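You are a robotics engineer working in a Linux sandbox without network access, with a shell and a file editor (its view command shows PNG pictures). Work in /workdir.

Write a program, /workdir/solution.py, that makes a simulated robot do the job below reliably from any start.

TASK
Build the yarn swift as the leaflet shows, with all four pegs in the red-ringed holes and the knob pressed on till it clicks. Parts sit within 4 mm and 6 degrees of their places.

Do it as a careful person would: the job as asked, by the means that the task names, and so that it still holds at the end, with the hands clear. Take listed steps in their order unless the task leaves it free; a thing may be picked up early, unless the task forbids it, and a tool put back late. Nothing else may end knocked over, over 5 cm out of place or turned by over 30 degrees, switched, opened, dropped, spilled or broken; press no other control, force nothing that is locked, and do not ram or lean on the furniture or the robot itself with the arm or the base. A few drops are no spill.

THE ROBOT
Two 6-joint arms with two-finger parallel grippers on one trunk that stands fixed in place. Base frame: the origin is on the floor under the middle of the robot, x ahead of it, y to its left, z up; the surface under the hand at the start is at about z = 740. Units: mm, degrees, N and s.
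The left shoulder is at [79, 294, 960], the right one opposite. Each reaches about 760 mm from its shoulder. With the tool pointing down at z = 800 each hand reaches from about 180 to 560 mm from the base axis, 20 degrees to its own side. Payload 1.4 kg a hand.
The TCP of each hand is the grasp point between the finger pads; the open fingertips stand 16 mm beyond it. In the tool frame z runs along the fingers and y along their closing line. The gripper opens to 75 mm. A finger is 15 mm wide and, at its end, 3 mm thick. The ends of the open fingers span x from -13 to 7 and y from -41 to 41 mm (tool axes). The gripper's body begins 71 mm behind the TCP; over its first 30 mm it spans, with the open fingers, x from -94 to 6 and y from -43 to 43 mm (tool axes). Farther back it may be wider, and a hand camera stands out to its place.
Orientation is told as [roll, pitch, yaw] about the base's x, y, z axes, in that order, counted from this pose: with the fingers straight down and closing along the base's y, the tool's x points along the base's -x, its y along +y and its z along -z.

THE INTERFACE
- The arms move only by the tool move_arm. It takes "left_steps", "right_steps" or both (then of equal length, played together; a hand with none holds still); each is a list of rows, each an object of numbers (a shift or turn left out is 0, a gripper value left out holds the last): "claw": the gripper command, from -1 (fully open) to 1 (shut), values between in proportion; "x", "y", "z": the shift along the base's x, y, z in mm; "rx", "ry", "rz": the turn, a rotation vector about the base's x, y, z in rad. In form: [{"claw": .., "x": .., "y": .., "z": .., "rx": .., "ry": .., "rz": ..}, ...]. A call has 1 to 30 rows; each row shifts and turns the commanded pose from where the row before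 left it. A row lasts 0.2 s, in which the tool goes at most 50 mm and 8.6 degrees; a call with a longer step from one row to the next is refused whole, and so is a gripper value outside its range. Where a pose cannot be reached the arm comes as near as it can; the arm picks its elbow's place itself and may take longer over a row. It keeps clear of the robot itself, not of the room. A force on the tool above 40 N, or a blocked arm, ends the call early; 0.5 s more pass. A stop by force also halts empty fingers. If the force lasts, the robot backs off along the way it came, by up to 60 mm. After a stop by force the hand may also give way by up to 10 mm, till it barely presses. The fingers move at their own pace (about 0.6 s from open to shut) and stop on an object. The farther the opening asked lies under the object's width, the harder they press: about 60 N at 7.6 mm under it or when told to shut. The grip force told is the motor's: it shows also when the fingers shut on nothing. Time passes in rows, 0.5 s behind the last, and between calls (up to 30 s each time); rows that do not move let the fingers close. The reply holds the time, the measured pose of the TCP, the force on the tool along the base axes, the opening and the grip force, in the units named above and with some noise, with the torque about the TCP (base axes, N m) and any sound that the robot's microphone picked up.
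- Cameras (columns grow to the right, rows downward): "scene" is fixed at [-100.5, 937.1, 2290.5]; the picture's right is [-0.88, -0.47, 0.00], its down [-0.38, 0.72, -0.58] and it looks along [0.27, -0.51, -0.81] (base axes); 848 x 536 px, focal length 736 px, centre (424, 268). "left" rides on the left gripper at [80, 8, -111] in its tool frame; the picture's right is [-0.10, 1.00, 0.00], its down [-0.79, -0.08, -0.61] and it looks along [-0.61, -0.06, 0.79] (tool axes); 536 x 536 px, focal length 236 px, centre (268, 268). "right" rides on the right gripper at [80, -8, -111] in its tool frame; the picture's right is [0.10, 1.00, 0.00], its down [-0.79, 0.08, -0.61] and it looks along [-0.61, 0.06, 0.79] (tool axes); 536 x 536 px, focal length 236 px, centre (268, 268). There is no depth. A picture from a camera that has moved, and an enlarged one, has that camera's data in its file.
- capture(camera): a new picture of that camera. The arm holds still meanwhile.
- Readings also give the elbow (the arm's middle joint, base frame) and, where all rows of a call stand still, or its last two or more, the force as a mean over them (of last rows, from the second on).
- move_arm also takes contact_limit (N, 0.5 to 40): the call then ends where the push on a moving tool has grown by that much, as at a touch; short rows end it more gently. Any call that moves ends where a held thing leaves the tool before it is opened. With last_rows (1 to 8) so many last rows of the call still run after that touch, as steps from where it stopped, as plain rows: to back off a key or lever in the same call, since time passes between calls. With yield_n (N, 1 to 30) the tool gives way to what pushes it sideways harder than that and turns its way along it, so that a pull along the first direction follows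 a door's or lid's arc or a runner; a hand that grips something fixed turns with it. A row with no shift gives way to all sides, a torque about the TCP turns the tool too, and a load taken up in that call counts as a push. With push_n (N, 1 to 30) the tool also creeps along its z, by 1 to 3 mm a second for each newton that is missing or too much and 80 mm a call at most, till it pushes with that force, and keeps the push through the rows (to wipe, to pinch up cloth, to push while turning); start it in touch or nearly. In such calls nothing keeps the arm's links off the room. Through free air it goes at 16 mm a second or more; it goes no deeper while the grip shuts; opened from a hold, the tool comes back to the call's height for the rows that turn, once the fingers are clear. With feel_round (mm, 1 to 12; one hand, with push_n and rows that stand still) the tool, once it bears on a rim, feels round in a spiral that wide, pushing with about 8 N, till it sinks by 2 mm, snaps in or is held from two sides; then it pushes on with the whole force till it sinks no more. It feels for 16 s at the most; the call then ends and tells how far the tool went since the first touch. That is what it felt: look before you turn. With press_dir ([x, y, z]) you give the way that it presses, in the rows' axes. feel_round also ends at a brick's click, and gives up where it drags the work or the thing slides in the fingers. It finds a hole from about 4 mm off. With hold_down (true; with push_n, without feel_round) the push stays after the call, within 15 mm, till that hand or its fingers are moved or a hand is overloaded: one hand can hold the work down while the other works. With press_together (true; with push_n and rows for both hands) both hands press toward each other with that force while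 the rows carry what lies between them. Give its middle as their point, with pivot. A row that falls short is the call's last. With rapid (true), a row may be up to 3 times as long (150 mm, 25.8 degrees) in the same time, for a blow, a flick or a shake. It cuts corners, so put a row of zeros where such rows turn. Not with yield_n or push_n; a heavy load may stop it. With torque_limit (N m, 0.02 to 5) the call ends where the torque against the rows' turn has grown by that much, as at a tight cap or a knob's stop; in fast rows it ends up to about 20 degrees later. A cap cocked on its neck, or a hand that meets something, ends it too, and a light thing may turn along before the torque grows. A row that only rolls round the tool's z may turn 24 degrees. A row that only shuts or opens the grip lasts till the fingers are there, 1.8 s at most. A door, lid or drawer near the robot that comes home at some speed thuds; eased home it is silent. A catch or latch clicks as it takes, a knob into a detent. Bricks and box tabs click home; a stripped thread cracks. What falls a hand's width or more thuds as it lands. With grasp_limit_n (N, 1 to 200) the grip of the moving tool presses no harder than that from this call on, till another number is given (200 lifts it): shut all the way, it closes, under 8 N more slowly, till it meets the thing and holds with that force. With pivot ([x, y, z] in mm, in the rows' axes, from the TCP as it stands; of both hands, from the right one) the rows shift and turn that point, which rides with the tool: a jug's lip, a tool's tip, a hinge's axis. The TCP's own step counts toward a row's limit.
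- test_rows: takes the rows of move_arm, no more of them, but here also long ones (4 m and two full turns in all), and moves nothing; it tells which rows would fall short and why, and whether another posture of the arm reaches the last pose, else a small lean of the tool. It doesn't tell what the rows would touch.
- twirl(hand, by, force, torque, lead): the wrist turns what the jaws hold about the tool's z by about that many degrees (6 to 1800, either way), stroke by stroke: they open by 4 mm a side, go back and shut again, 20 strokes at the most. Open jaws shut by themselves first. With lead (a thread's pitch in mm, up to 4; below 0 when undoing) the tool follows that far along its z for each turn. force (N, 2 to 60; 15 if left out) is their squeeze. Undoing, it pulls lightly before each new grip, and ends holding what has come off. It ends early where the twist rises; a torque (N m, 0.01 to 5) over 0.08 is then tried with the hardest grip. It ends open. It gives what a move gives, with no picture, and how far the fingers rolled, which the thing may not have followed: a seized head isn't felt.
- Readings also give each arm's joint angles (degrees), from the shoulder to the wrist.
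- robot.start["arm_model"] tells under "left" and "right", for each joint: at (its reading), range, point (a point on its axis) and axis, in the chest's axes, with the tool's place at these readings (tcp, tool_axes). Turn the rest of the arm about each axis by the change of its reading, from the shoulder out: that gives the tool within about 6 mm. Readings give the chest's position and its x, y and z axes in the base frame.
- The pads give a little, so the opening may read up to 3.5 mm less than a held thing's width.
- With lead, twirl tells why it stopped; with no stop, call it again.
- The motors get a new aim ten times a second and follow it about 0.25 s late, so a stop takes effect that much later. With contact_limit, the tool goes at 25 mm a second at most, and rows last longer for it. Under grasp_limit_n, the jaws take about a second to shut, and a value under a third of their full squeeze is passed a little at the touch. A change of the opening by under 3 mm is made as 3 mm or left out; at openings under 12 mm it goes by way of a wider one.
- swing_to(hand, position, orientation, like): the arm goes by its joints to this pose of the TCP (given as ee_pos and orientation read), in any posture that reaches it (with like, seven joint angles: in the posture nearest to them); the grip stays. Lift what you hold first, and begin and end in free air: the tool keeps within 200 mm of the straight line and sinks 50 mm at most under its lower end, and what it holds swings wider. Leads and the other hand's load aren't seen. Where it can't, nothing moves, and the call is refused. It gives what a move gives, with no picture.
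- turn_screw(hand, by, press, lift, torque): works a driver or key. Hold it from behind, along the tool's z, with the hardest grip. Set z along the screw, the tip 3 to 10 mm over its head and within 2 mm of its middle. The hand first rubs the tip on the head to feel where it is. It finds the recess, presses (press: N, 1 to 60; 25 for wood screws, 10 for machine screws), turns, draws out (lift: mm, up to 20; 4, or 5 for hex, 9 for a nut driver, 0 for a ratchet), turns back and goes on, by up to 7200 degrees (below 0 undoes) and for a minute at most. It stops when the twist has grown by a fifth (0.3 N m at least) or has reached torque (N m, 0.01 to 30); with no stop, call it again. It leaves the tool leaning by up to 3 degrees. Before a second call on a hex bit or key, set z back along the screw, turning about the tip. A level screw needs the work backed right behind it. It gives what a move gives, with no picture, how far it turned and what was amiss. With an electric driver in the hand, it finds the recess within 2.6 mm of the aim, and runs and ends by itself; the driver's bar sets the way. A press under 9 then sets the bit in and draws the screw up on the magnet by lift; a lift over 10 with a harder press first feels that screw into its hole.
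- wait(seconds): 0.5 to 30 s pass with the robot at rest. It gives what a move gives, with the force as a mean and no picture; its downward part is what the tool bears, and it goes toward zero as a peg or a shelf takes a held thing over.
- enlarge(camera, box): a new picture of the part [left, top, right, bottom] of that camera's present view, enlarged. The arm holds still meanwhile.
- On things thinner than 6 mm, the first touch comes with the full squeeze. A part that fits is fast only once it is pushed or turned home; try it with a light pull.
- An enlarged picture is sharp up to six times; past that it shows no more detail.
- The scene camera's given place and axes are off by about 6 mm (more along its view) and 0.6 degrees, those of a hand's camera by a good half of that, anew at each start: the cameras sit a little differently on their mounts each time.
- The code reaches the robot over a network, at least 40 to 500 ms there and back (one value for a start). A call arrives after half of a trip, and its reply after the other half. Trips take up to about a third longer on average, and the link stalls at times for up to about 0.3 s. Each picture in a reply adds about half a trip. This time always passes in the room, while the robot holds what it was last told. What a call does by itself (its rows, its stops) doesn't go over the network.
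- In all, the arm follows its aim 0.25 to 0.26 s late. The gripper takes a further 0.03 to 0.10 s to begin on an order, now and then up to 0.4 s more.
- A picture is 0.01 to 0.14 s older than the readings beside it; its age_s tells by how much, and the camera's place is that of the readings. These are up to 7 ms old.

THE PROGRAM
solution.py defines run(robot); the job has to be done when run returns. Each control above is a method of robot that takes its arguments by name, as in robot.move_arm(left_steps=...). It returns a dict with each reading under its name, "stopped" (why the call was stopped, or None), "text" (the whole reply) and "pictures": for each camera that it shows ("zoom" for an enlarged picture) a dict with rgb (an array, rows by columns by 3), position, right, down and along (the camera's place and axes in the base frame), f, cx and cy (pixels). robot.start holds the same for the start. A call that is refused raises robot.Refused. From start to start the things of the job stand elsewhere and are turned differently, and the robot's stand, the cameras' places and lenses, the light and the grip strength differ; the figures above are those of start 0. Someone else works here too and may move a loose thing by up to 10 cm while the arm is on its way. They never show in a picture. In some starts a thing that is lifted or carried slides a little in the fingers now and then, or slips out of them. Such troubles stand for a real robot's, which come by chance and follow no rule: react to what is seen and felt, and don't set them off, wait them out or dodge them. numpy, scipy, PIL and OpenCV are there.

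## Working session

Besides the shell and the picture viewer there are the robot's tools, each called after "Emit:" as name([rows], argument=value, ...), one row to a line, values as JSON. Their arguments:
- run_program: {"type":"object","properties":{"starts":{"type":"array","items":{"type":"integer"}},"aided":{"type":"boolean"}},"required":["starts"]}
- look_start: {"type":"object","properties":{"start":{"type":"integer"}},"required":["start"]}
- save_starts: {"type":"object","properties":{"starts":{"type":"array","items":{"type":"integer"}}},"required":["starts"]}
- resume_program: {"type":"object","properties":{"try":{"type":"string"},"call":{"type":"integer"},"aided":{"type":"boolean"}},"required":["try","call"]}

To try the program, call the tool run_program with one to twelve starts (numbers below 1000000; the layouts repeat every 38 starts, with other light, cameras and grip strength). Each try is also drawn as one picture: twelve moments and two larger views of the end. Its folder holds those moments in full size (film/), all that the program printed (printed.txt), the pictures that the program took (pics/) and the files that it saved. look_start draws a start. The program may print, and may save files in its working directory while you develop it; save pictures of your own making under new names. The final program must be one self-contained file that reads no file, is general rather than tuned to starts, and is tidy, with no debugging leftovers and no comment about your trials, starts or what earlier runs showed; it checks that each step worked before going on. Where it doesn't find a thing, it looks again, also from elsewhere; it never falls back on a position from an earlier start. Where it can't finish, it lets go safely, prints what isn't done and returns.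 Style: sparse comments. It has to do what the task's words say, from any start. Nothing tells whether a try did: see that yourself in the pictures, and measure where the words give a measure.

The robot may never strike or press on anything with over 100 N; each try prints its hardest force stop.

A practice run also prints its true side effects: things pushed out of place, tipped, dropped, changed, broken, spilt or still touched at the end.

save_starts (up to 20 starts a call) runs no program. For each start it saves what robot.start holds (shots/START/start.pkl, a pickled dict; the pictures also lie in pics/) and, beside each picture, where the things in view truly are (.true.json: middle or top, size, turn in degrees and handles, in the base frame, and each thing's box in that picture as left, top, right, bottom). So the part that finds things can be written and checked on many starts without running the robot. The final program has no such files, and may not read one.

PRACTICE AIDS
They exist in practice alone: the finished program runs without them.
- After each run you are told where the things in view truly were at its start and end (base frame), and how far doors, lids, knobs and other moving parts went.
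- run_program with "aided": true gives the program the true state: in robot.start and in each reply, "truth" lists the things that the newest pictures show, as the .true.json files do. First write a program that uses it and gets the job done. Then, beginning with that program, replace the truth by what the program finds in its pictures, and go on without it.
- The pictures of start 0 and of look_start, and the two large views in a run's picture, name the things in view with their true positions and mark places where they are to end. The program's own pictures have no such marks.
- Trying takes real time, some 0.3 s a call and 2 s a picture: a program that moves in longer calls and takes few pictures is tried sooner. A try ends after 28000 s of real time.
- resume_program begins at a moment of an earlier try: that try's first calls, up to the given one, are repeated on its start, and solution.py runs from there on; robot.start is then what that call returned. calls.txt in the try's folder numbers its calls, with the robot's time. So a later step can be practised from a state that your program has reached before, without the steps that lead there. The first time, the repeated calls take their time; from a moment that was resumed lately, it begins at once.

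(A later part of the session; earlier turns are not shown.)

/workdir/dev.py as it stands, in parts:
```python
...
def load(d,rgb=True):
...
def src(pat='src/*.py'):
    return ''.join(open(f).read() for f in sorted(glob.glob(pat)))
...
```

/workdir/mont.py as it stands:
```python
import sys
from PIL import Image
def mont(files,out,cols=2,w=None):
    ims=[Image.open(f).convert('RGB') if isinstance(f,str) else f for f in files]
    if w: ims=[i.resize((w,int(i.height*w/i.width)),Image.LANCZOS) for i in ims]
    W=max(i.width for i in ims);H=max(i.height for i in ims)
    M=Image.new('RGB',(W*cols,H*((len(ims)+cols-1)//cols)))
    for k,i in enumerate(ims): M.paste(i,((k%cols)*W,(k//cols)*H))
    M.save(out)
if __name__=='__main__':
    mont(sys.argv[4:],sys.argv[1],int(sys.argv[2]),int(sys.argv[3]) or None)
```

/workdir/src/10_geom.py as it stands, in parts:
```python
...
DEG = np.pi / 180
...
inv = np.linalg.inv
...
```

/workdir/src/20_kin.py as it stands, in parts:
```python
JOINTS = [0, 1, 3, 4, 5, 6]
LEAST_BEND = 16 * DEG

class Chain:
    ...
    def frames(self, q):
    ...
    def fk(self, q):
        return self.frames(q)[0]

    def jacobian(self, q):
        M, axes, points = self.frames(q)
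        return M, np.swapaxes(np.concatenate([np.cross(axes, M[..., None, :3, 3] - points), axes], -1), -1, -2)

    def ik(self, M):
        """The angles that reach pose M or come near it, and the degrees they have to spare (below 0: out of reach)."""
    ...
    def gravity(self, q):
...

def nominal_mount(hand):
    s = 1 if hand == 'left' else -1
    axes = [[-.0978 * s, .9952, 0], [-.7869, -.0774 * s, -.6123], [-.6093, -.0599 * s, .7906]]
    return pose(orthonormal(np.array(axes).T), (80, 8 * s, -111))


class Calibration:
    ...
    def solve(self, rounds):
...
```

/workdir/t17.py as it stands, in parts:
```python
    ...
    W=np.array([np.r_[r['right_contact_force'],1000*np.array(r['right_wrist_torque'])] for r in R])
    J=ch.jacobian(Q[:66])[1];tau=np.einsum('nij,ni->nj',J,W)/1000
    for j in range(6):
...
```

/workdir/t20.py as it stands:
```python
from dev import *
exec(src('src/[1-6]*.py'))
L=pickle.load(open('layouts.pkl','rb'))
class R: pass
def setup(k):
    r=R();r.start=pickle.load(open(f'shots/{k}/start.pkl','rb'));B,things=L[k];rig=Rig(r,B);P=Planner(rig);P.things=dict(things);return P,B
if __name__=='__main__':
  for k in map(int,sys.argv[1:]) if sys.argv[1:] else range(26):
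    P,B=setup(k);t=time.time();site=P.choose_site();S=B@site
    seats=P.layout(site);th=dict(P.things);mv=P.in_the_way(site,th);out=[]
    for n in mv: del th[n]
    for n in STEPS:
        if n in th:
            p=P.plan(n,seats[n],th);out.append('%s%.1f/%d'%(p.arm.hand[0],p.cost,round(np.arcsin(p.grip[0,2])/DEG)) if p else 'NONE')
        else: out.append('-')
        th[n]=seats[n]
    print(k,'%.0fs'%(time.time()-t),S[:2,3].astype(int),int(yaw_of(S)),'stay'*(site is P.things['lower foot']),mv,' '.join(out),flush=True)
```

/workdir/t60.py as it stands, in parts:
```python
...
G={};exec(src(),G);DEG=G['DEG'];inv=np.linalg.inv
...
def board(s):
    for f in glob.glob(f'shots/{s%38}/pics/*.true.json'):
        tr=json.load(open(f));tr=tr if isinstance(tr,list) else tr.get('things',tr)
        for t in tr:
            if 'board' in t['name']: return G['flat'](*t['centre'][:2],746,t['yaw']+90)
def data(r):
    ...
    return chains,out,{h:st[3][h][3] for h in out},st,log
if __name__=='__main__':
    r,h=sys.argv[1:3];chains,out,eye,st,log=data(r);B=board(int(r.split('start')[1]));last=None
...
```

```bash
cd /workdir && cat > t61.py <<'EOF'
from t60 import *
from scipy.optimize import least_squares
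pose,rot,gap,flat=G['pose'],G['rot'],G['gap'],G['flat']
CAL=G['Calibration']
def ways(log,h,calls):
    """direction state per call, from readings"""
    q=None;w=np.zeros(6);out={}
    for i,(n,a,r) in enumerate(log):
        if h+'_joint angles' in r:
            p=np.array(r[h+'_joint angles'])[[0,1,3,4,5,6]]
            if q is not None: w=np.clip(w+(p-q)/.12,-1,1)
            q=p
        out[i]=w
    return np.array([out[c] for c in calls])
def collect(r):
    chains,out,eye,st,log=data(r);res={}
    for h in out:
        cs=[];last=[]
        for c,d in out[h].items():
            if not any(np.abs(d['q']-p).max()<3*DEG for p in last): cs.append(c);last.append(d['q'])
        res[h]=dict(q=np.array([out[h][c]['q'] for c in cs]),C=np.array([out[h][c]['C'] for c in cs]),info=np.array([out[h][c]['info'] for c in cs]),way=ways(log,h,cs),eye=eye[h],held=[out[h][c]['holds'] for c in cs])
    return res,{k:log[0][2][k] for k in ('arm_model','chest position')}
if __name__=='__main__':
    D={}
    for r in sorted(glob.glob('runs/01[5-8]_start*')):
        s=int(r.split('start')[1]);B=board(s)
        if B is not None: D[s]=(*collect(r[5:]),B)
    pickle.dump(D,open('caldata.pkl','wb'));print({s:[len(v['q']) for v in d[0].values()] for s,d in D.items()})
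EOF
python t61.py
cat > t62.py <<'EOF'
from t61 import *
D=pickle.load(open('caldata.pkl','rb'))
def fit(s,shift=True):
    d,start,B=D[s];ch={h:G['Chain'](start,h) for h in d}
    mean=np.r_[np.zeros(6),CAL.MEAN,np.zeros(3),CAL.MEAN,np.zeros(3)]
    SP=CAL.SPREAD.copy();SP[:6]=[2,2,2,8,4,4]
    sp=np.r_[([.5,.5,.5,.02,.02,.4] if shift else [25,25,4,.3,.5,2]),SP,[50 if shift else .01]*3,SP,[50 if shift else .01]*3]
    pre={}
    for h in d:
        noise=inv(d[h]['info'])+np.diag(np.r_[.4,.4,.3,[.08*DEG]*3]**2)
        pre[h]=(np.swapaxes(np.linalg.cholesky(inv(noise)),1,2),ch[h].gravity(d[h]['q']))
    def errs(x,h):
        a=x[6:39] if h=='left' else x[39:];v=d[h];g=pre[h][1]
        bend=(a[:6]+a[12:18]*g+a[18:24]*v['way']+a[24:30]*np.tanh(g/.1))*DEG
        E=inv(B@pose(rot(x[3:6]*DEG),x[:3]))@flat(*a[30:33])@ch[h].fk(v['q']+bend)@G['nominal_mount'](h)@pose(rot(a[6:9]*DEG),a[9:12])
        return gap(E,v['C'])
    def f(x): return np.concatenate([np.einsum('nij,nj->ni',pre[h][0],errs(x,h)).ravel() for h in d]+[(x-mean)/sp])
    x=least_squares(f,mean,loss='soft_l1',f_scale=3,x_scale=sp).x
    return x,{h:errs(x,h) for h in d}
if __name__=='__main__':
    R={}
    for s in sorted(D):
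        x0,e0=fit(s,False);x,e=fit(s);R[s]=x
        rms=lambda e:'%.2f/%.2f'%(np.sqrt((e[:,:3]**2).sum(1).mean()),np.sqrt((e[:,3:]**2).sum(1).mean())/DEG)
        for h,a in (('left',x[6:39]),('right',x[39:])):
            print(str(s).rjust(2),h[0],rms(e0[h]),rms(e[h]),a[:6],a[30:33],a[9:12],(a[13:16]*100).round())
    pickle.dump(R,open('calfit.pkl','wb'))
EOF
python t62.py
```

```text
Traceback (most recent call last):
  File "/workdir/t61.py", line 27, in <module>
    if B is not None: D[s]=(*collect(r[5:]),B)
                             ~~~~~~~^^^^^^^
  File "/workdir/t61.py", line 16, in collect
    chains,out,eye,st,log=data(r);res={}
                          ~~~~^^^
  File "/workdir/t60.py", line 13, in data
    first=max(n['call'] for n in notes if n['tag']=='middle')
ValueError: max() iterable argument is empty
Traceback (most recent call last):
  File "/workdir/t62.py", line 2, in <module>
    D=pickle.load(open('caldata.pkl','rb'))
                  ~~~~^^^^^^^^^^^^^^^^^^^^
FileNotFoundError: [Errno 2] No such file or directory: 'caldata.pkl'
```

```bash
cd /workdir && sed -i "s/first=max(n\['call'\] for n in notes if n\['tag'\]=='middle')/first=min(n['call'] for n in notes if n['tag']=='STOCK')/" t60.py && python t61.py && time python t62.py
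```

```text
{0: [47, 36], 3: [36, 43], 7: [39, 48], 9: [36, 39], 1: [35, 41], 16: [42, 44], 2: [35, 52], 22: [37, 46], 23: [34, 41], 5: [24, 55], 6: [58, 25], 11: [33, 43], 13: [32, 39], 17: [30, 55], 4: [36, 42], 8: [48, 21], 10: [31, 42], 12: [41, 31], 14: [44, 46], 15: [34, 43], 20: [54, 30], 21: [35, 40]}
 0 l 1.08/0.16 0.70/0.16 [-0.2  0.2 -0.3  2.3 -1.2  2.1] [11.4  3.5  2.5] [-0.4 -2.1  0.8] [ 4.  4. 42.]
 0 r 1.86/0.14 0.53/0.10 [-0.1  0.2 -0.  -2.4 -0.9  1. ] [-6.1 -3.   6.8] [ 3.6 -3.9  0.1] [ 3.  5. 26.]
 1 l 1.09/0.16 0.50/0.13 [ 0.5  0.2  0.3 -1.   2.3 -1.9] [ 1.3 -5.   5.4] [0.1 1.1 7.8] [ 3.  3. 18.]
 1 r 0.84/0.14 0.67/0.17 [ 0.   0.5 -0.3  2.5 -0.6 -2.5] [15.9 -0.2  3.3] [ 1.3 -1.1 -2.2] [ 4.  7. 32.]
 2 l 0.80/0.28 0.68/0.24 [-0.4  0.4 -0.4 -4.2 -1.2 -2.2] [-14.9  -0.7   7.5] [ 0.4  1.4 -5. ] [ 2.  8. 24.]
 2 r 0.65/0.19 0.69/0.22 [ 0.3  0.   0.1  0.4  0.8 -0.4] [ 7.1 -0.2  2.3] [-0.5 -2.1 -4.9] [ 4.  2. 27.]
 3 l 0.77/0.11 0.73/0.13 [-0.1  0.5  0.3  0.3 -0.8 -3.3] [ 8.7 -0.1  7.2] [-1.5  0.2 -2.7] [ 4.  4. 22.]
 3 r 0.68/0.16 0.58/0.14 [-0.2  0.4 -0.1 -2.8 -0.1 -2. ] [-7.8  1.9  8.4] [ 2.  -2.1 -0.3] [ 5.  5. 27.]
 4 l 0.76/0.11 0.71/0.11 [ 0.2  0.4 -0.2  1.9 -0.7  0.8] [14.8  4.1  4. ] [-1.7 -3.  -2.1] [ 4.  7. 29.]
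 4 r 0.95/0.13 0.91/0.12 [-0.1  0.  -0.1  4.   1.9  0.8] [16.1  5.7  1.6] [ 1.5 -0.4  1.2] [ 7. -1. 34.]
 5 l 1.00/0.11 0.66/0.13 [-0.3 -0.   0.7 -2.7 -0.7  1.5] [-3.6  2.   6.3] [ 2.6 -1.   3.2] [ 5.  2. 37.]
 5 r 0.63/0.11 0.56/0.10 [-0.   0.2 -0.2  1.6  0.1  1. ] [ 9.8 -0.4  2.7] [1.  1.3 9.4] [ 5.  2. 30.]
 6 l 0.74/0.12 0.75/0.12 [ 0.2  0.   0.4  1.4 -1.1 -0.7] [13.3  5.2  4. ] [1.9 2.8 1.6] [ 5.  3. 41.]
 6 r 0.81/0.16 0.67/0.14 [-0.5  0.1 -0.2  0.   0.3  1. ] [-0.4  3.3  5.3] [-1.9 -3.1  2. ] [ 5.  5. 15.]
 7 l 0.90/0.15 0.67/0.13 [-0.4  0.5 -0.  -2.4 -1.  -0.2] [-6.1  0.2  8.8] [ 1.8 -1.   1. ] [ 4.  2. 26.]
 7 r 0.84/0.13 0.69/0.14 [ 0.2  0.3 -0.1  1.6  0.9 -2.4] [11.8  2.6  4.3] [-1.4 -1.1 -0.4] [ 3.  6. 30.]
 8 l 0.79/0.13 0.75/0.12 [-0.4  0.  -0.2  2.2 -1.1 -0.8] [11.4 -1.   1.6] [-1.  -1.7 -2.3] [ 4.  3. 34.]
 8 r 1.06/0.15 0.94/0.16 [-0.1 -0.2 -0.7  4.1 -0.4  1.2] [19.1 -3.2  0.3] [-3.9 -1.3 -1.5] [10. 12. 32.]
 9 l 1.37/0.21 1.35/0.21 [ 0.2 -0.4  0.  -5.5 -0.  -0.2] [-17.9   2.5   8.3] [ 1.5 -0.3  3.3] [ 5. 12. 23.]
 9 r 0.62/0.10 0.55/0.10 [ 0.6  0.3 -1.  -1.2  2.2  4. ] [-7.4  1.   3.5] [1.9 3.5 4.4] [ 4.  5. 29.]
10 l 2.02/0.13 0.78/0.14 [-0.4 -0.1  0.5  0.3 -1.6  1.6] [6.9 3.8 2.1] [-0.7  2.2  6.2] [ 7. -3. 35.]
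10 r 0.87/0.15 0.62/0.13 [-0.4  0.2 -0.1  1.1 -0.6  4.8] [ 7.5 -2.6  2.5] [ 2.7  0.8 -2. ] [ 5.  1. 26.]
11 l 1.12/0.21 0.83/0.18 [-0.9  0.   0.4  1.4 -3.2  1.4] [11.2  5.5  4. ] [-2.1  0.8 -5.6] [ 6.  3. 35.]
11 r 0.90/0.14 0.69/0.15 [-0.4 -0.4  0.7  1.1 -0.4  0. ] [11.   2.2  2.6] [0.6 1.2 5.3] [ 7.  2. 28.]
12 l 0.97/0.14 1.01/0.16 [ 0.   0.3  0.5  3.4 -0.7 -1.2] [21.5  2.1  2.4] [ 0.3  1.7 -5.6] [ 5.  1. 23.]
12 r 0.87/0.25 0.78/0.22 [-0.2  0.1 -0.2  1.5  0.2  2.4] [9.  0.8 2.9] [ 3.8  2.9 -2.5] [ 7. -0. 24.]
13 l 0.66/0.10 0.67/0.11 [ 0.8 -0.1  0.2  0.9  1.7 -0.7] [9.3 0.2 2.1] [0.5 0.8 0.4] [ 5.  2. 25.]
13 r 0.61/0.11 0.58/0.11 [-0.7  0.1 -0.3 -1.2 -1.4  0.7] [-3.9 -0.6  4.3] [1.2 0.1 1.9] [ 5.  3. 24.]
14 l 1.57/0.18 0.78/0.14 [-0.   0.9  0.2  0.6 -0.5  6.2] [10.   5.9 10.9] [0.8 1.7 3.6] [ 5.  2. 29.]
14 r 1.33/0.15 0.65/0.15 [ 0.2  0.8  0.6 -2.6  1.1  3. ] [-1.2 -0.6 13.5] [-0.3  2.7  2.8] [ 4.  5. 23.]
15 l 0.64/0.11 0.64/0.11 [-0.5 -0.2  0.4  2.3 -0.5  0.7] [14.3 -0.9  1.9] [1.4 1.2 3.6] [ 5.  4. 28.]
15 r 0.50/0.10 0.51/0.11 [-0.3 -0.1  0.4 -1.  -1.3 -2.3] [ 1.1 -0.3  3.6] [ 0.9 -0.2  1.8] [ 5.  0. 27.]
16 l 0.53/0.11 0.57/0.13 [-0.2  0.1  0.2 -1.6 -1.   1.5] [0.4 2.2 7.9] [-1.  -5.  -1.2] [ 5.  8. 34.]
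16 r 0.58/0.12 0.58/0.10 [ 0.4  0.3  0.6  0.8  1.4 -1. ] [11.7  2.5  8.1] [ 0.4 -2.1  0.6] [ 4.  2. 31.]
17 l 1.78/0.32 1.52/0.36 [ 0.3 -0.4 -0.2  1.7  0.4 -3.1] [10.9 -0.5  0.5] [-1.  -3.6 -1.2] [ 5.  7. 36.]
17 r 4.51/0.35 4.41/0.31 [-0.8 -0.7 -0.7 10.  -2.2 -1.9] [ 37.7  -1.8 -10.1] [-1.4 -1.1 -2.7] [ 9. 14. 61.]
20 l 0.77/0.14 0.78/0.16 [-0.5  0.1  0.4  1.3 -0.7  0.5] [12.5  0.4  4.1] [-0.2  0.4 -8.9] [ 6.  5. 29.]
20 r 0.64/0.18 0.61/0.16 [-0.3  0.   0.2 -2.5 -1.5 -1.5] [-2.5  0.3  7.3] [ 2.6 -2.9  2.9] [ 5.  7. 30.]
21 l 0.70/0.12 0.61/0.11 [ 0.3  0.3  0.3  1.   1.6 -3. ] [ 9.8 -5.5  7.7] [-2.5 -0.7  0.7] [ 6.  5. 25.]
21 r 0.61/0.11 0.54/0.12 [ 0.   0.3  0.2 -1.8 -0.8  0.2] [-0.7 -3.4  7.2] [-2.8 -1.3  8.6] [ 4.  3. 22.]
22 l 0.94/0.18 0.91/0.16 [-0.3  0.4 -0.1 -3.7 -1.7  2. ] [-9.5  5.6 10.8] [1.3 0.9 4.3] [ 5.  8. 31.]
22 r 0.66/0.11 0.63/0.11 [-0.1  0.9  0.4 -2.4  0.4 -4.1] [-2.2  4.9 13.2] [ 4.5 -0.4 -0.4] [ 4.  5. 18.]
23 l 1.67/0.12 1.35/0.13 [ 0.8  0.1  0.4  3.1  2.  -2.1] [20.7 -2.2  5.2] [ 1.5 -0.8  9.4] [ 7.  5. 48.]
23 r 0.88/0.15 0.66/0.14 [ 0.2  0.4 -0.2 -1.6  1.1 -0.9] [-2.7  2.3  5.7] [0.4 0.9 5. ] [ 4.  5. 20.]
real	1m18.415s
user	2m21.801s
sys	0m0.112s
```

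```bash
cd /workdir && cat > t63.py <<'EOF'
from dev import *
G={};exec(src(),G);DEG=G['DEG']
np.set_printoptions(precision=1,suppress=True,linewidth=190)
for s in (0,2,9,14,17,23):
    d=pickle.load(open(f'shots/{s}/start.pkl','rb'))
    for h in ('left','right'):
        c=G['Chain'](d,h);M,ax,P=c.frames(np.array([0,0,0,0,np.pi/2,0]))
        print(s,h[0],c.point[0],P[1],np.round(c.links,1),c.wrist,'%.2f'%(c.straight/DEG),np.array(d[h+'_elbow'])-c.point[2])
print({k:v for k,v in d['arm_model']['left'].items()})
EOF
python t63.py
```

```text
0 l [ 60.  300.  919.1] [ 80.  299.9 960. ] [ 20. +960.j   -0. +264.j  -60. +245.j   -0.1 +73.9j] [ -44.1   -0.  -166.4] 13.75 [ 0.3 -0.2 -0.2]
0 r [  60.  -300.   919.1] [  79.9 -300.   960. ] [ 19.9+960.j   0. +264.j -60.1+245.j   0.  +74.j] [ -44.     0.  -166.3] 13.79 [ 0.1 -0.4 -0.3]
2 l [ 60.  300.  919.2] [ 80.  300.  960.1] [ 20.+960.1j  -0.+264.j  -60.+245.j    0. +74.j ] [ -44.    -0.1 -166.3] 13.77 [ 0.2 -0.4 -0.3]
2 r [  60.  -300.   919.2] [  80.  -299.9  960.1] [ 20. +960.1j   0. +264.j  -59.9+245.1j  -0.  +74.j ] [ -44.     0.1 -166.3] 13.74 [-0.4 -0.3  0.1]
9 l [ 60.  300.1 919.2] [ 80.  300.  960.1] [ 20. +960.1j   0. +264.j  -59.9+245.j   -0.1 +74.j ] [ -44.     0.1 -166.3] 13.76 [-0.3  0.4 -0.5]
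9 r [  60.  -299.9  919.2] [  80.  -299.9  960.1] [ 20.+960.1j  -0.+264.j  -60.+245.1j   0. +74.j ] [ -44.    -0.  -166.4] 13.75 [ 0.6  0.2 -0.7]
14 l [ 60.1 299.8 919.2] [ 80.  299.8 960.1] [ 19.9+960.1j  -0. +264.j  -60. +245.1j   0.  +73.9j] [ -44.     0.  -166.3] 13.75 [-0.1  0.  -0.1]
14 r [  60.1 -300.2  919.2] [  80.1 -300.2  960.1] [ 20. +960.1j   0. +264.j  -60. +245.j   -0.1 +74.j ] [ -44.    -0.  -166.4] 13.76 [-0.4  0.7  0.1]
17 l [ 60.  299.8 919.1] [ 80.  299.8 960. ] [ 20.+960.j   0.+264.j -60.+245.j   0. +74.j] [ -43.9    0.1 -166.2] 13.76 [ 0.3 -0.4  0. ]
17 r [  60.  -300.2  919.1] [  80.  -300.2  960. ] [ 20. +960.j   -0.1+264.j  -60. +245.j   -0.  +74.1j] [ -43.9    0.1 -166.2] 13.75 [-0.1  0.  -0.3]
23 l [ 60. 300. 919.] [ 80.  300.  959.9] [ 20.+959.9j   0.+264.j  -60.+245.j    0. +74.j ] [ -44.     0.  -166.3] 13.77 [-0.5  0.6  0.4]
23 r [  60. -300.  919.] [  80.  -300.   959.9] [ 20. +959.9j  -0. +264.j  -60. +245.1j   0.1 +74.j ] [ -44.     0.  -166.2] 13.77 [0.5 0.2 0.5]
{'at': [47.31, 22.63, 0.0, 79.32, 77.27, 90.34, 46.58], 'range': [[-148.0, 173.0], [-88.0, 118.0], [0.0, 0.0], [2.0, 175.0], [-88.0, 88.0], [2.0, 178.0], [-118.0, 118.0]], 'point': [[60.0, 300.0, -40.9], [73.5, 285.3, 0.0], [73.5, 285.3, 0.0], [142.4, 210.6, 243.7], [313.3, 25.3, 251.7], [340.8, -4.5, 178.2], [314.5, 24.4, 142.4]], 'axis': [[0.0, 0.0, -1.0], [0.7351, 0.678, 0.0], [0.0, 0.0, 0.0], [0.7351, 0.678, 0.0], [0.7351, 0.678, 0.0], [0.6779, -0.735, 0.0136], [-0.0136, 0.006, 0.9999]], 'slides': [False, False, False, False, False, False, False], 'tcp': [272.3, 24.1, 10.8], 'tool_axes': [[-0.9998, 0.0126, -0.0136], [0.0127, 0.9999, -0.0059], [0.0136, -0.006, -0.9999]]}
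```

```bash
cd /workdir && cat > t64.py <<'EOF'
from t61 import *
G['LEAST_BEND']=1*DEG
D=pickle.load(open('caldata.pkl','rb'))
shifted=G['shifted']
def model(kind,ch,a,T,way,lam):
    q,_=ch.ik(T);g=ch.gravity(q)
    bend=(a[:6]+a[12:18]*g+a[18:24]*way+a[24:30]*np.tanh(g/.1))*DEG
    if kind=='A': return flat(*-a[30:33])@ch.fk(q-bend),q
    if kind=='B':
        p=ch.ik(flat(*-a[30:33])@T)[0];return ch.fk(p-bend),q
    p=q-bend;goal=flat(*-a[30:33])@ch.fk(p)
    W=np.r_[1e-3,1e-3,1e-3,[lam[1]]*3]
    for _ in range(int(kind[1])):
        M,J=ch.jacobian(p);e=gap(goal,M)*W;J=J*W[:,None]
        p=p+np.linalg.solve(np.swapaxes(J,1,2)@J+lam[0]**2*np.eye(6),np.einsum('nij,ni->nj',J,e)[...,None])[...,0]
    return ch.fk(p),q
def fit(s,h,kind,lam=None):
    d,start,B=D[s];ch=G['Chain'](start,h);v=d[h]
    mean=np.r_[CAL.MEAN,np.zeros(3),0]
    SP=CAL.SPREAD.copy();SP[:6]=[2,2,2,8,4,4];SP[13:16]=[.02,.03,.1]
    sp=np.r_[SP,50,50,50,.4]
    noise=inv(v['info'])+np.diag(np.r_[.4,.4,.3,[.08*DEG]*3]**2);L=np.swapaxes(np.linalg.cholesky(inv(noise)),1,2)
    def errs(a):
        mount=G['nominal_mount'](h)@pose(rot(a[6:9]*DEG),a[9:12]);Bt=B@flat(0,0,0,a[33])
        P,q=model(kind,ch,a,Bt@v['C']@inv(mount),v['way'],lam)
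        return gap(inv(Bt)@P@mount,inv(Bt)@ch.fk(v['q'])@mount),q,gap(P,ch.fk(v['q']))
    f=lambda a:np.r_[np.einsum('nij,nj->ni',L,errs(a)[0]).ravel(),(a-mean)/sp]
    r=least_squares(f,mean,loss='soft_l1',f_scale=3,x_scale=sp)
    return r.x,r.cost,errs(r.x),ch
from scipy.optimize import least_squares
if __name__=='__main__':
    for s,h in ((17,'right'),(23,'left'),(9,'left'),(8,'right'),(12,'left')):
        print(s,h,end=': ')
        for kind,lam in (('A',None),('B',None),('C1',(.01,.3)),('C1',(.03,.3)),('C2',(.03,.3)),('C2',(.06,.3)),('C4',(.06,.3))):
            a,c,(e,q,_),ch=fit(s,h,kind,lam)
            print(kind,lam and lam[0],'%.0f %.2f'%(c,np.sqrt((e[:,:3]**2).sum(1).mean())),end=' | ')
        print()
EOF
time python t64.py
```

```text
17 right: A None 1975 4.63 | B None 1675 4.47 | C1 0.01 3137 6.78 | C1 0.03 1959 3.93 | C2 0.03 1740 3.62 | C2 0.06 1632 3.00 | C4 0.06 1570 3.11 | 
23 left: A None 658 2.29 | B None 576 1.79 | C1 0.01 783 2.20 | C1 0.03 691 1.75 | C2 0.03 650 1.65 | C2 0.06 725 1.83 | C4 0.06 678 1.70 | 
9 left: A None 555 1.48 | B None 470 1.51 | C1 0.01 677 2.10 | C1 0.03 802 2.59 | C2 0.03 647 1.86 | C2 0.06 831 2.66 | C4 0.06 669 1.83 | 
8 right: A None 223 1.20 | B None 259 1.46 | C1 0.01 233 1.57 | C1 0.03 237 1.56 | C2 0.03 227 1.32 | C2 0.06 239 1.50 | C4 0.06 228 1.34 | 
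12 left: A None 902 2.08 | B None 813 1.74 | C1 0.01 1090 2.64 | C1 0.03 942 2.06 | C2 0.03 899 2.04 | C2 0.06 972 2.11 | C4 0.06 915 2.06 | 
real	1m27.744s
user	1m37.916s
sys	0m0.088s
```

```bash
cd /workdir && cat > t65.py <<'EOF'
from t61 import *
G['LEAST_BEND']=1*DEG
D=pickle.load(open('caldata.pkl','rb'));R=pickle.load(open('calfit.pkl','rb'))
s,h=int(sys.argv[1]),sys.argv[2]
d,start,B=D[s];ch=G['Chain'](start,h);v=d[h];x=R[s];a=x[6:39] if h=='left' else x[39:]
B=B@pose(rot(x[3:6]*DEG),x[:3]);mount=G['nominal_mount'](h)@pose(rot(a[6:9]*DEG),a[9:12])
T=B@v['C']@inv(mount);qt=ch.ik(T)[0];g=ch.gravity(v['q'])
bend=(a[:6]+CAL.MEAN[12:18]*g+a[18:24]*v['way']+a[24:30]*np.tanh(g/.1))*DEG
P=ch.fk(v['q']+bend);e=gap(T,P)
o=G['unit']((P[:,:3,3]-ch.point[0])*[1,1,0]);t=np.cross([0,0,1],o)
for i in np.argsort(v['q'][:,2])[::int(sys.argv[3])]:
    print((v['q'][i]/DEG).round(),'true',(qt[i,1:4]/DEG).round(),'xyz',e[i,:3],'rt',np.array([e[i,:3]@o[i],e[i,:3]@t[i]]),'rot',np.array([e[i,3:]@o[i],e[i,3:]@t[i],e[i,5]])/DEG,v['held'][i] or '')
EOF
python t65.py 17 right 2
```

```text
[ 64.  64.  41.  52.  86. -26.] true [76. 20. 73.] xyz [ 35.2  -7.1 -18. ] rt [  9.4 -34.6] rot [0.  1.6 0.1] 
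[26. 54. 42. 38. 96.  7.] true [70. 15. 61.] xyz [ 26.3  -7.8 -25.8] rt [ 20.5 -18.2] rot [ 0.1  1.9 -0.1] peg 1
[ 64.  68.  44.  47.  87. -26.] true [79. 25. 67.] xyz [ 34.7  -7.8 -17. ] rt [  8.8 -34.4] rot [0.  1.5 0.2] 
[25. 55. 45. 34. 86. -7.] true [72. 15. 58.] xyz [ 27.3  -6.3 -20.6] rt [ 22.2 -17.1] rot [0.1 1.3 0. ] peg 1
[24. 52. 47. 35. 85. -6.] true [70. 15. 60.] xyz [ 30.   -5.8 -19.8] rt [ 24.8 -17.9] rot [ 0.1  1.2 -0.1] peg 1
[25. 53. 49. 31. 85. -7.] true [71. 17. 56.] xyz [ 30.   -5.5 -18.3] rt [ 24.9 -17.6] rot [-0.   1.2  0. ] peg 1
[31. 54. 50. 59. 97. 26.] true [69. 23. 81.] xyz [ 33.1  -7.1 -14. ] rt [ 24.9 -22.9] rot [ 0.1  0.9 -0.1] 
[-17.  50.  51.  70.  93. -31.] true [66. 24. 91.] xyz [ 31.    3.9 -15.5] rt [27.5 14.8] rot [-0.4  0.8  0.1] 
[-11.  35.  53.  69.  87. -22.] true [51. 29. 89.] xyz [ 36.1   0.1 -16.4] rt [35.2  8.1] rot [-0.3  1.4 -0. ] 
[30. 55. 55. 52. 96. 26.] true [68. 33. 71.] xyz [ 33.1  -8.3 -15.5] rt [ 24.3 -23.9] rot [-0.1  1.1 -0.1] upper arm
[ 15.  39.  56.  73.  93. -17.] true [52. 35. 92.] xyz [ 36.7  -1.2 -14.5] rt [35.7 -8.5] rot [-0.1  0.6  0.1] 
[ 37.  46.  57.  62.  83. -57.] true [58. 38. 80.] xyz [ 34.2  -3.  -16.6] rt [ 26.4 -21.9] rot [0.  1.2 0.1] lower arm
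[-11.  34.  58.  65.  87. -22.] true [48. 37. 83.] xyz [ 37.1   0.1 -15.5] rt [36.3  8.1] rot [-0.3  1.2  0.1] 
[ 37.  47.  60.  56.  83. -56.] true [58. 43. 73.] xyz [ 33.8  -4.5 -16. ] rt [ 25.2 -23. ] rot [-0.1  1.3  0. ] lower arm
[-14.  46.  62.  62.  92.   2.] true [59. 41. 81.] xyz [ 32.9   0.5 -13.6] rt [31.7  9. ] rot [-0.3  0.9 -0.1] 
[ 15.  40.  63.  68.  92. -19.] true [53. 43. 85.] xyz [ 35.3  -2.8 -15.2] rt [ 34. -10.] rot [-0.1  1.  -0.1] peg 3
[ 37.  47.  64.  56.  82. -56.] true [57. 47. 73.] xyz [ 34.4  -3.6 -16.6] rt [ 26.1 -22.7] rot [ 0.   1.2 -0. ] 
[31. 48. 66. 42. 99. 27.] true [58. 50. 58.] xyz [ 33.8  -5.5 -16. ] rt [ 26.4 -21.7] rot [0.4 1.2 0.1] upper arm
[-14.  50.  67.  53.  92.   2.] true [62. 47. 72.] xyz [ 31.5   1.2 -12.4] rt [30.1  9.3] rot [-0.3  1.2 -0. ] 
[ 15.  39.  67.  63.  92. -19.] true [51. 50. 79.] xyz [ 35.1  -1.9 -16.4] rt [33.9 -9.1] rot [-0.1  1.1  0. ] peg 3
[ 31.  55.  69.  36.  85. -34.] true [65. 51. 54.] xyz [ 33.4  -6.9 -13.5] rt [ 25.6 -22.5] rot [-0.2  1.3 -0.1] 
[47. 37. 71. 25. 90. -1.] true [45. 60. 39.] xyz [ 38.   -3.9 -17.1] rt [ 23.1 -30.5] rot [0.3 1.3 0. ] peg 2
[47. 37. 77. 19. 90. -1.] true [44. 67. 33.] xyz [ 36.6  -4.  -18.3] rt [ 22.1 -29.5] rot [0.5 1.3 0.1] peg 2
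[47. 36. 81. 15. 90. -1.] true [43. 71. 29.] xyz [ 36.1  -4.5 -19.9] rt [ 21.4 -29.4] rot [0.4 1.7 0.1] peg 2
[-21.  16.  87.  68.  93.  -6.] true [25. 77. 79.] xyz [ 39.6  -0.9 -13.1] rt [36.7 15. ] rot [-0.3  0.9 -0. ] 
[  9.  34.  98.  35. 128.  84.] true [42. 86. 48.] xyz [ 33.7  -1.8 -12.5] rt [33.7 -1.7] rot [0.2 1.  0.3] 
[ -5.  19. 124.  -9.  98.   9.] true [ 27. 113.   4.] xyz [ 36.1  -1.3 -13.1] rt [35.9  3.6] rot [0.1 1.1 0.1] 
[-16.  18. 136.  13. 104.  75.] true [ 25. 127.  26.] xyz [ 33.2   1.  -10.8] rt [31.8  9.3] rot [0.  1.1 0.1] 
```

```bash
cd /workdir && cat > t66.py <<'EOF'
from t61 import *
D=pickle.load(open('caldata.pkl','rb'));R=pickle.load(open('calfit.pkl','rb'))
from scipy.optimize import least_squares
A=[];S=[];H=[]
for s,x in R.items():
    for h,a in (('left',x[6:39]),('right',x[39:])): A.append(a);H.append(h)
A=np.array(A);ch={h:G['Chain'](D[0][1],h) for h in ('left','right')}
np.set_printoptions(precision=2)
print('mean',A.mean(0));print('sd',A.std(0))
def f(p):
    out=[]
    for a,h in zip(A,H):
        q=np.array([p[0],p[1],p[2],p[3],90,0])*DEG;M,J=ch[h].jacobian(q);g=ch[h].gravity(q)
        b=(a[:6]+a[12:18]*g+a[24:30]*np.tanh(g/.1))*DEG
        out.append(a[30:33]+p[4]*J[:3]@b-p[5:8]*[1,1 if h=='left' else -1,1])
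    return np.ravel(out)
r=least_squares(f,[0,30,80,70,1,0,0,0]);print(r.x,r.fun.reshape(-1,3).std(0))
for p in ([0,30,80,70],[0,30,70,60]):
  r=least_squares(lambda z:f(np.r_[p,z]),[1,0,0,0]);print(r.x,r.fun.reshape(-1,3).std(0),np.abs(r.fun).max())
r=least_squares(lambda z:f(np.r_[0,30,80,70,z,0,0,0]),[1]);print(r.x,r.fun.reshape(-1,3).std(0),r.fun.reshape(-1,3).mean(0))
EOF
python t66.py
```

```text
mean [-0.08  0.16  0.07  0.27 -0.23  0.   -0.05  0.04  0.02  0.41 -0.31  0.92 -0.    0.05  0.04  0.29  0.12  0.   -0.13 -0.05 -0.02 -0.02 -0.07 -0.03  0.    0.    0.    0.14
  0.16  0.    5.89  0.87  4.87]
sd [ 0.38  0.32  0.38  2.69  1.23  2.18  0.2   0.16  0.14  1.81  1.94  4.05  0.    0.01  0.03  0.08  0.33  0.    0.01  0.02  0.02  0.02  0.02  0.01  0.    0.    0.    0.05
  0.09  0.   10.54  2.84  3.9 ]
[-0.2  45.86 91.36 45.71  0.98  1.05  0.2   0.41] [1.37 0.71 1.05]
[0.96 2.68 0.22 0.5 ] [1.7  0.73 1.2 ] 6.059341880487784
[ 0.88  2.61  0.34 -1.29] [1.95 1.   4.34] 17.304162840401435
[1.02] [1.94 0.74 1.1 ] [2.46 0.09 0.2 ]
```

```bash
cd /workdir && cat src/10_geom.py && cat ed.py && cp -r src src_018 && cat t21.py
```

```text
"""Builds the yarn swift. Lengths are mm in the frame of the board's printed grid, z = 0 on its top."""
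import cv2
import numpy as np
from scipy.spatial import ConvexHull
from scipy.spatial.transform import Rotation

HANDS = ('left', 'right')
DOWN = np.diag([-1., 1., -1.])
UP = np.array([0., 0., 1.])
DEG = np.pi / 180
norm = np.linalg.norm
inv = np.linalg.inv


class Failed(Exception):
    pass


def rot(v):
    v = np.asarray(v, float)
    a = norm(v, axis=-1)[..., None, None] + 1e-12
    K = np.zeros(v.shape + (3,))
    K[..., [2, 0, 1], [1, 2, 0]] = v
    K = (K - np.swapaxes(K, -1, -2)) / a
    return np.eye(3) + np.sin(a) * K + (1 - np.cos(a)) * (K @ K)


def rotvec(R):
    return Rotation.from_matrix(R).as_rotvec()


def rz(deg):
    return rot(np.multiply.outer(deg, UP) * DEG)


def pose(R=np.eye(3), p=(0, 0, 0)):
    R, p = np.asarray(R, float), np.asarray(p, float)
    M = np.zeros(np.broadcast_shapes(R.shape[:-2], p.shape[:-1]) + (4, 4))
    M[..., :3, :3], M[..., :3, 3], M[..., 3, 3] = R, p, 1
    return M


def flat(x, y, z=0., yaw=0.):
    return pose(rz(yaw), (x, y, z))


def apply(M, X):
    X = np.asarray(X, float)
    if M.ndim == 2:
        return X @ M[:3, :3].T + M[:3, 3]
    return X @ np.swapaxes(M[..., :3, :3], -1, -2) + M[..., None, :3, 3]


def shifted(M, d):
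    return pose(M[..., :3, :3], M[..., :3, 3] + d)


def nudged(M, x, about=None):
    about = M[:3, 3] if about is None else about
    R = rot(x[3:6])
    return pose(R @ M[:3, :3], R @ (M[:3, 3] - about) + about + x[:3])


def gap(A, B):
    """Shift and turn that take pose B to pose A."""
    return np.concatenate([A[..., :3, 3] - B[..., :3, 3],
                           rotvec(A[..., :3, :3] @ np.swapaxes(B[..., :3, :3], -1, -2))], -1)


def dot(a, b):
    return (a * b).sum(-1)


def unit(v):
    return v / (norm(v, axis=-1, keepdims=True) + 1e-12)


def orthonormal(R):
    u, _, v = np.linalg.svd(R)
    return u @ v


def wrap(a, period=360.):
    return (a + period / 2) % period - period / 2


def yaw_of(M):
    return np.arctan2(M[..., 1, 0], M[..., 0, 0]) / DEG


def tilt_of(M):
    return np.arccos(np.clip(M[2, 2], -1, 1)) / DEG

def sub(f,a,b):
    f='/workdir/src/'+f if '/' not in f and f[0].isdigit() else f
    s=open(f).read();assert s.count(a)==1,(f,a,s.count(a));open(f,'w').write(s.replace(a,b))
from t20 import *
for k in map(int,sys.argv[1:]) if sys.argv[1:] else range(26):
    P,B=setup(k);t0=time.time();site,moves=P.choose_site();seats=P.layout(site);out=['%s %d'%((B@site)[:2,3].astype(int),yaw_of(site))]
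    park={h:inv(B)@tool_pose((250,s*500,965),s*35) for h,s in zip(HANDS,(1,-1))}
    def go(a,T,tag):
        r=P.route(a,T);a.q=r[2][-1];zs=a.tool(np.concatenate(r))[:,2,3];return int(zs.max())
    for h,a in P.rig.arms.items(): a.q=a.joints(park[h])[0]
    def carry(n,M):
        p=P.plan(n,M)
        if not p: out.append('NOPLAN '+n);P.things[n]=M;return
        p.grip=inv(P.things[n]@rolled(n,p.roll))@p.pick
        if p.roll: out.append('roll%d'%p.roll)
        a=p.arm;a.opening=grip_width(n)+14
        try:
            go(a,shifted(p.pick,UP*50),'');a.q=a.joints(shifted(p.pick,UP*25))[0];a.holds,a.grip=n,inv(p.grip);a.opening-=14
            poses,c=P.pose_costs(a,n,p.grip[None],M,P.things,True,-2);T=poses[c[:,0].argmin(),0]
            top=max(94-M[2,3],0) if n in('riser','ring')+ARMS else 25
            z=go(a,shifted(T,UP*(top+30)),'');out.append(f'{a.hand[0]}{p.cost:.0f}')
            a.holds=None;P.things[n]=M;a.q=a.joints(shifted(T,UP*60))[0];a.opening+=14;go(a,park[a.hand],'')
        except Failed as e: out.append(f'{n}:{e}');a.holds=None;P.things[n]=M;a.q=a.joints(park[a.hand])[0]
    for n,M in moves: out.append(n+'>');carry(n,M)
    out.append('|')
    for n in STEPS:
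        if n!='lower foot': carry(n,seats[n])
        P.done.append(n)
    a,n,g=P.plan_swing(6);out.append('sw %s %d'%(a.hand[0],g[0,3]))
    print(k,'%.0fs'%(time.time()-t0),' '.join(out),flush=True)
```

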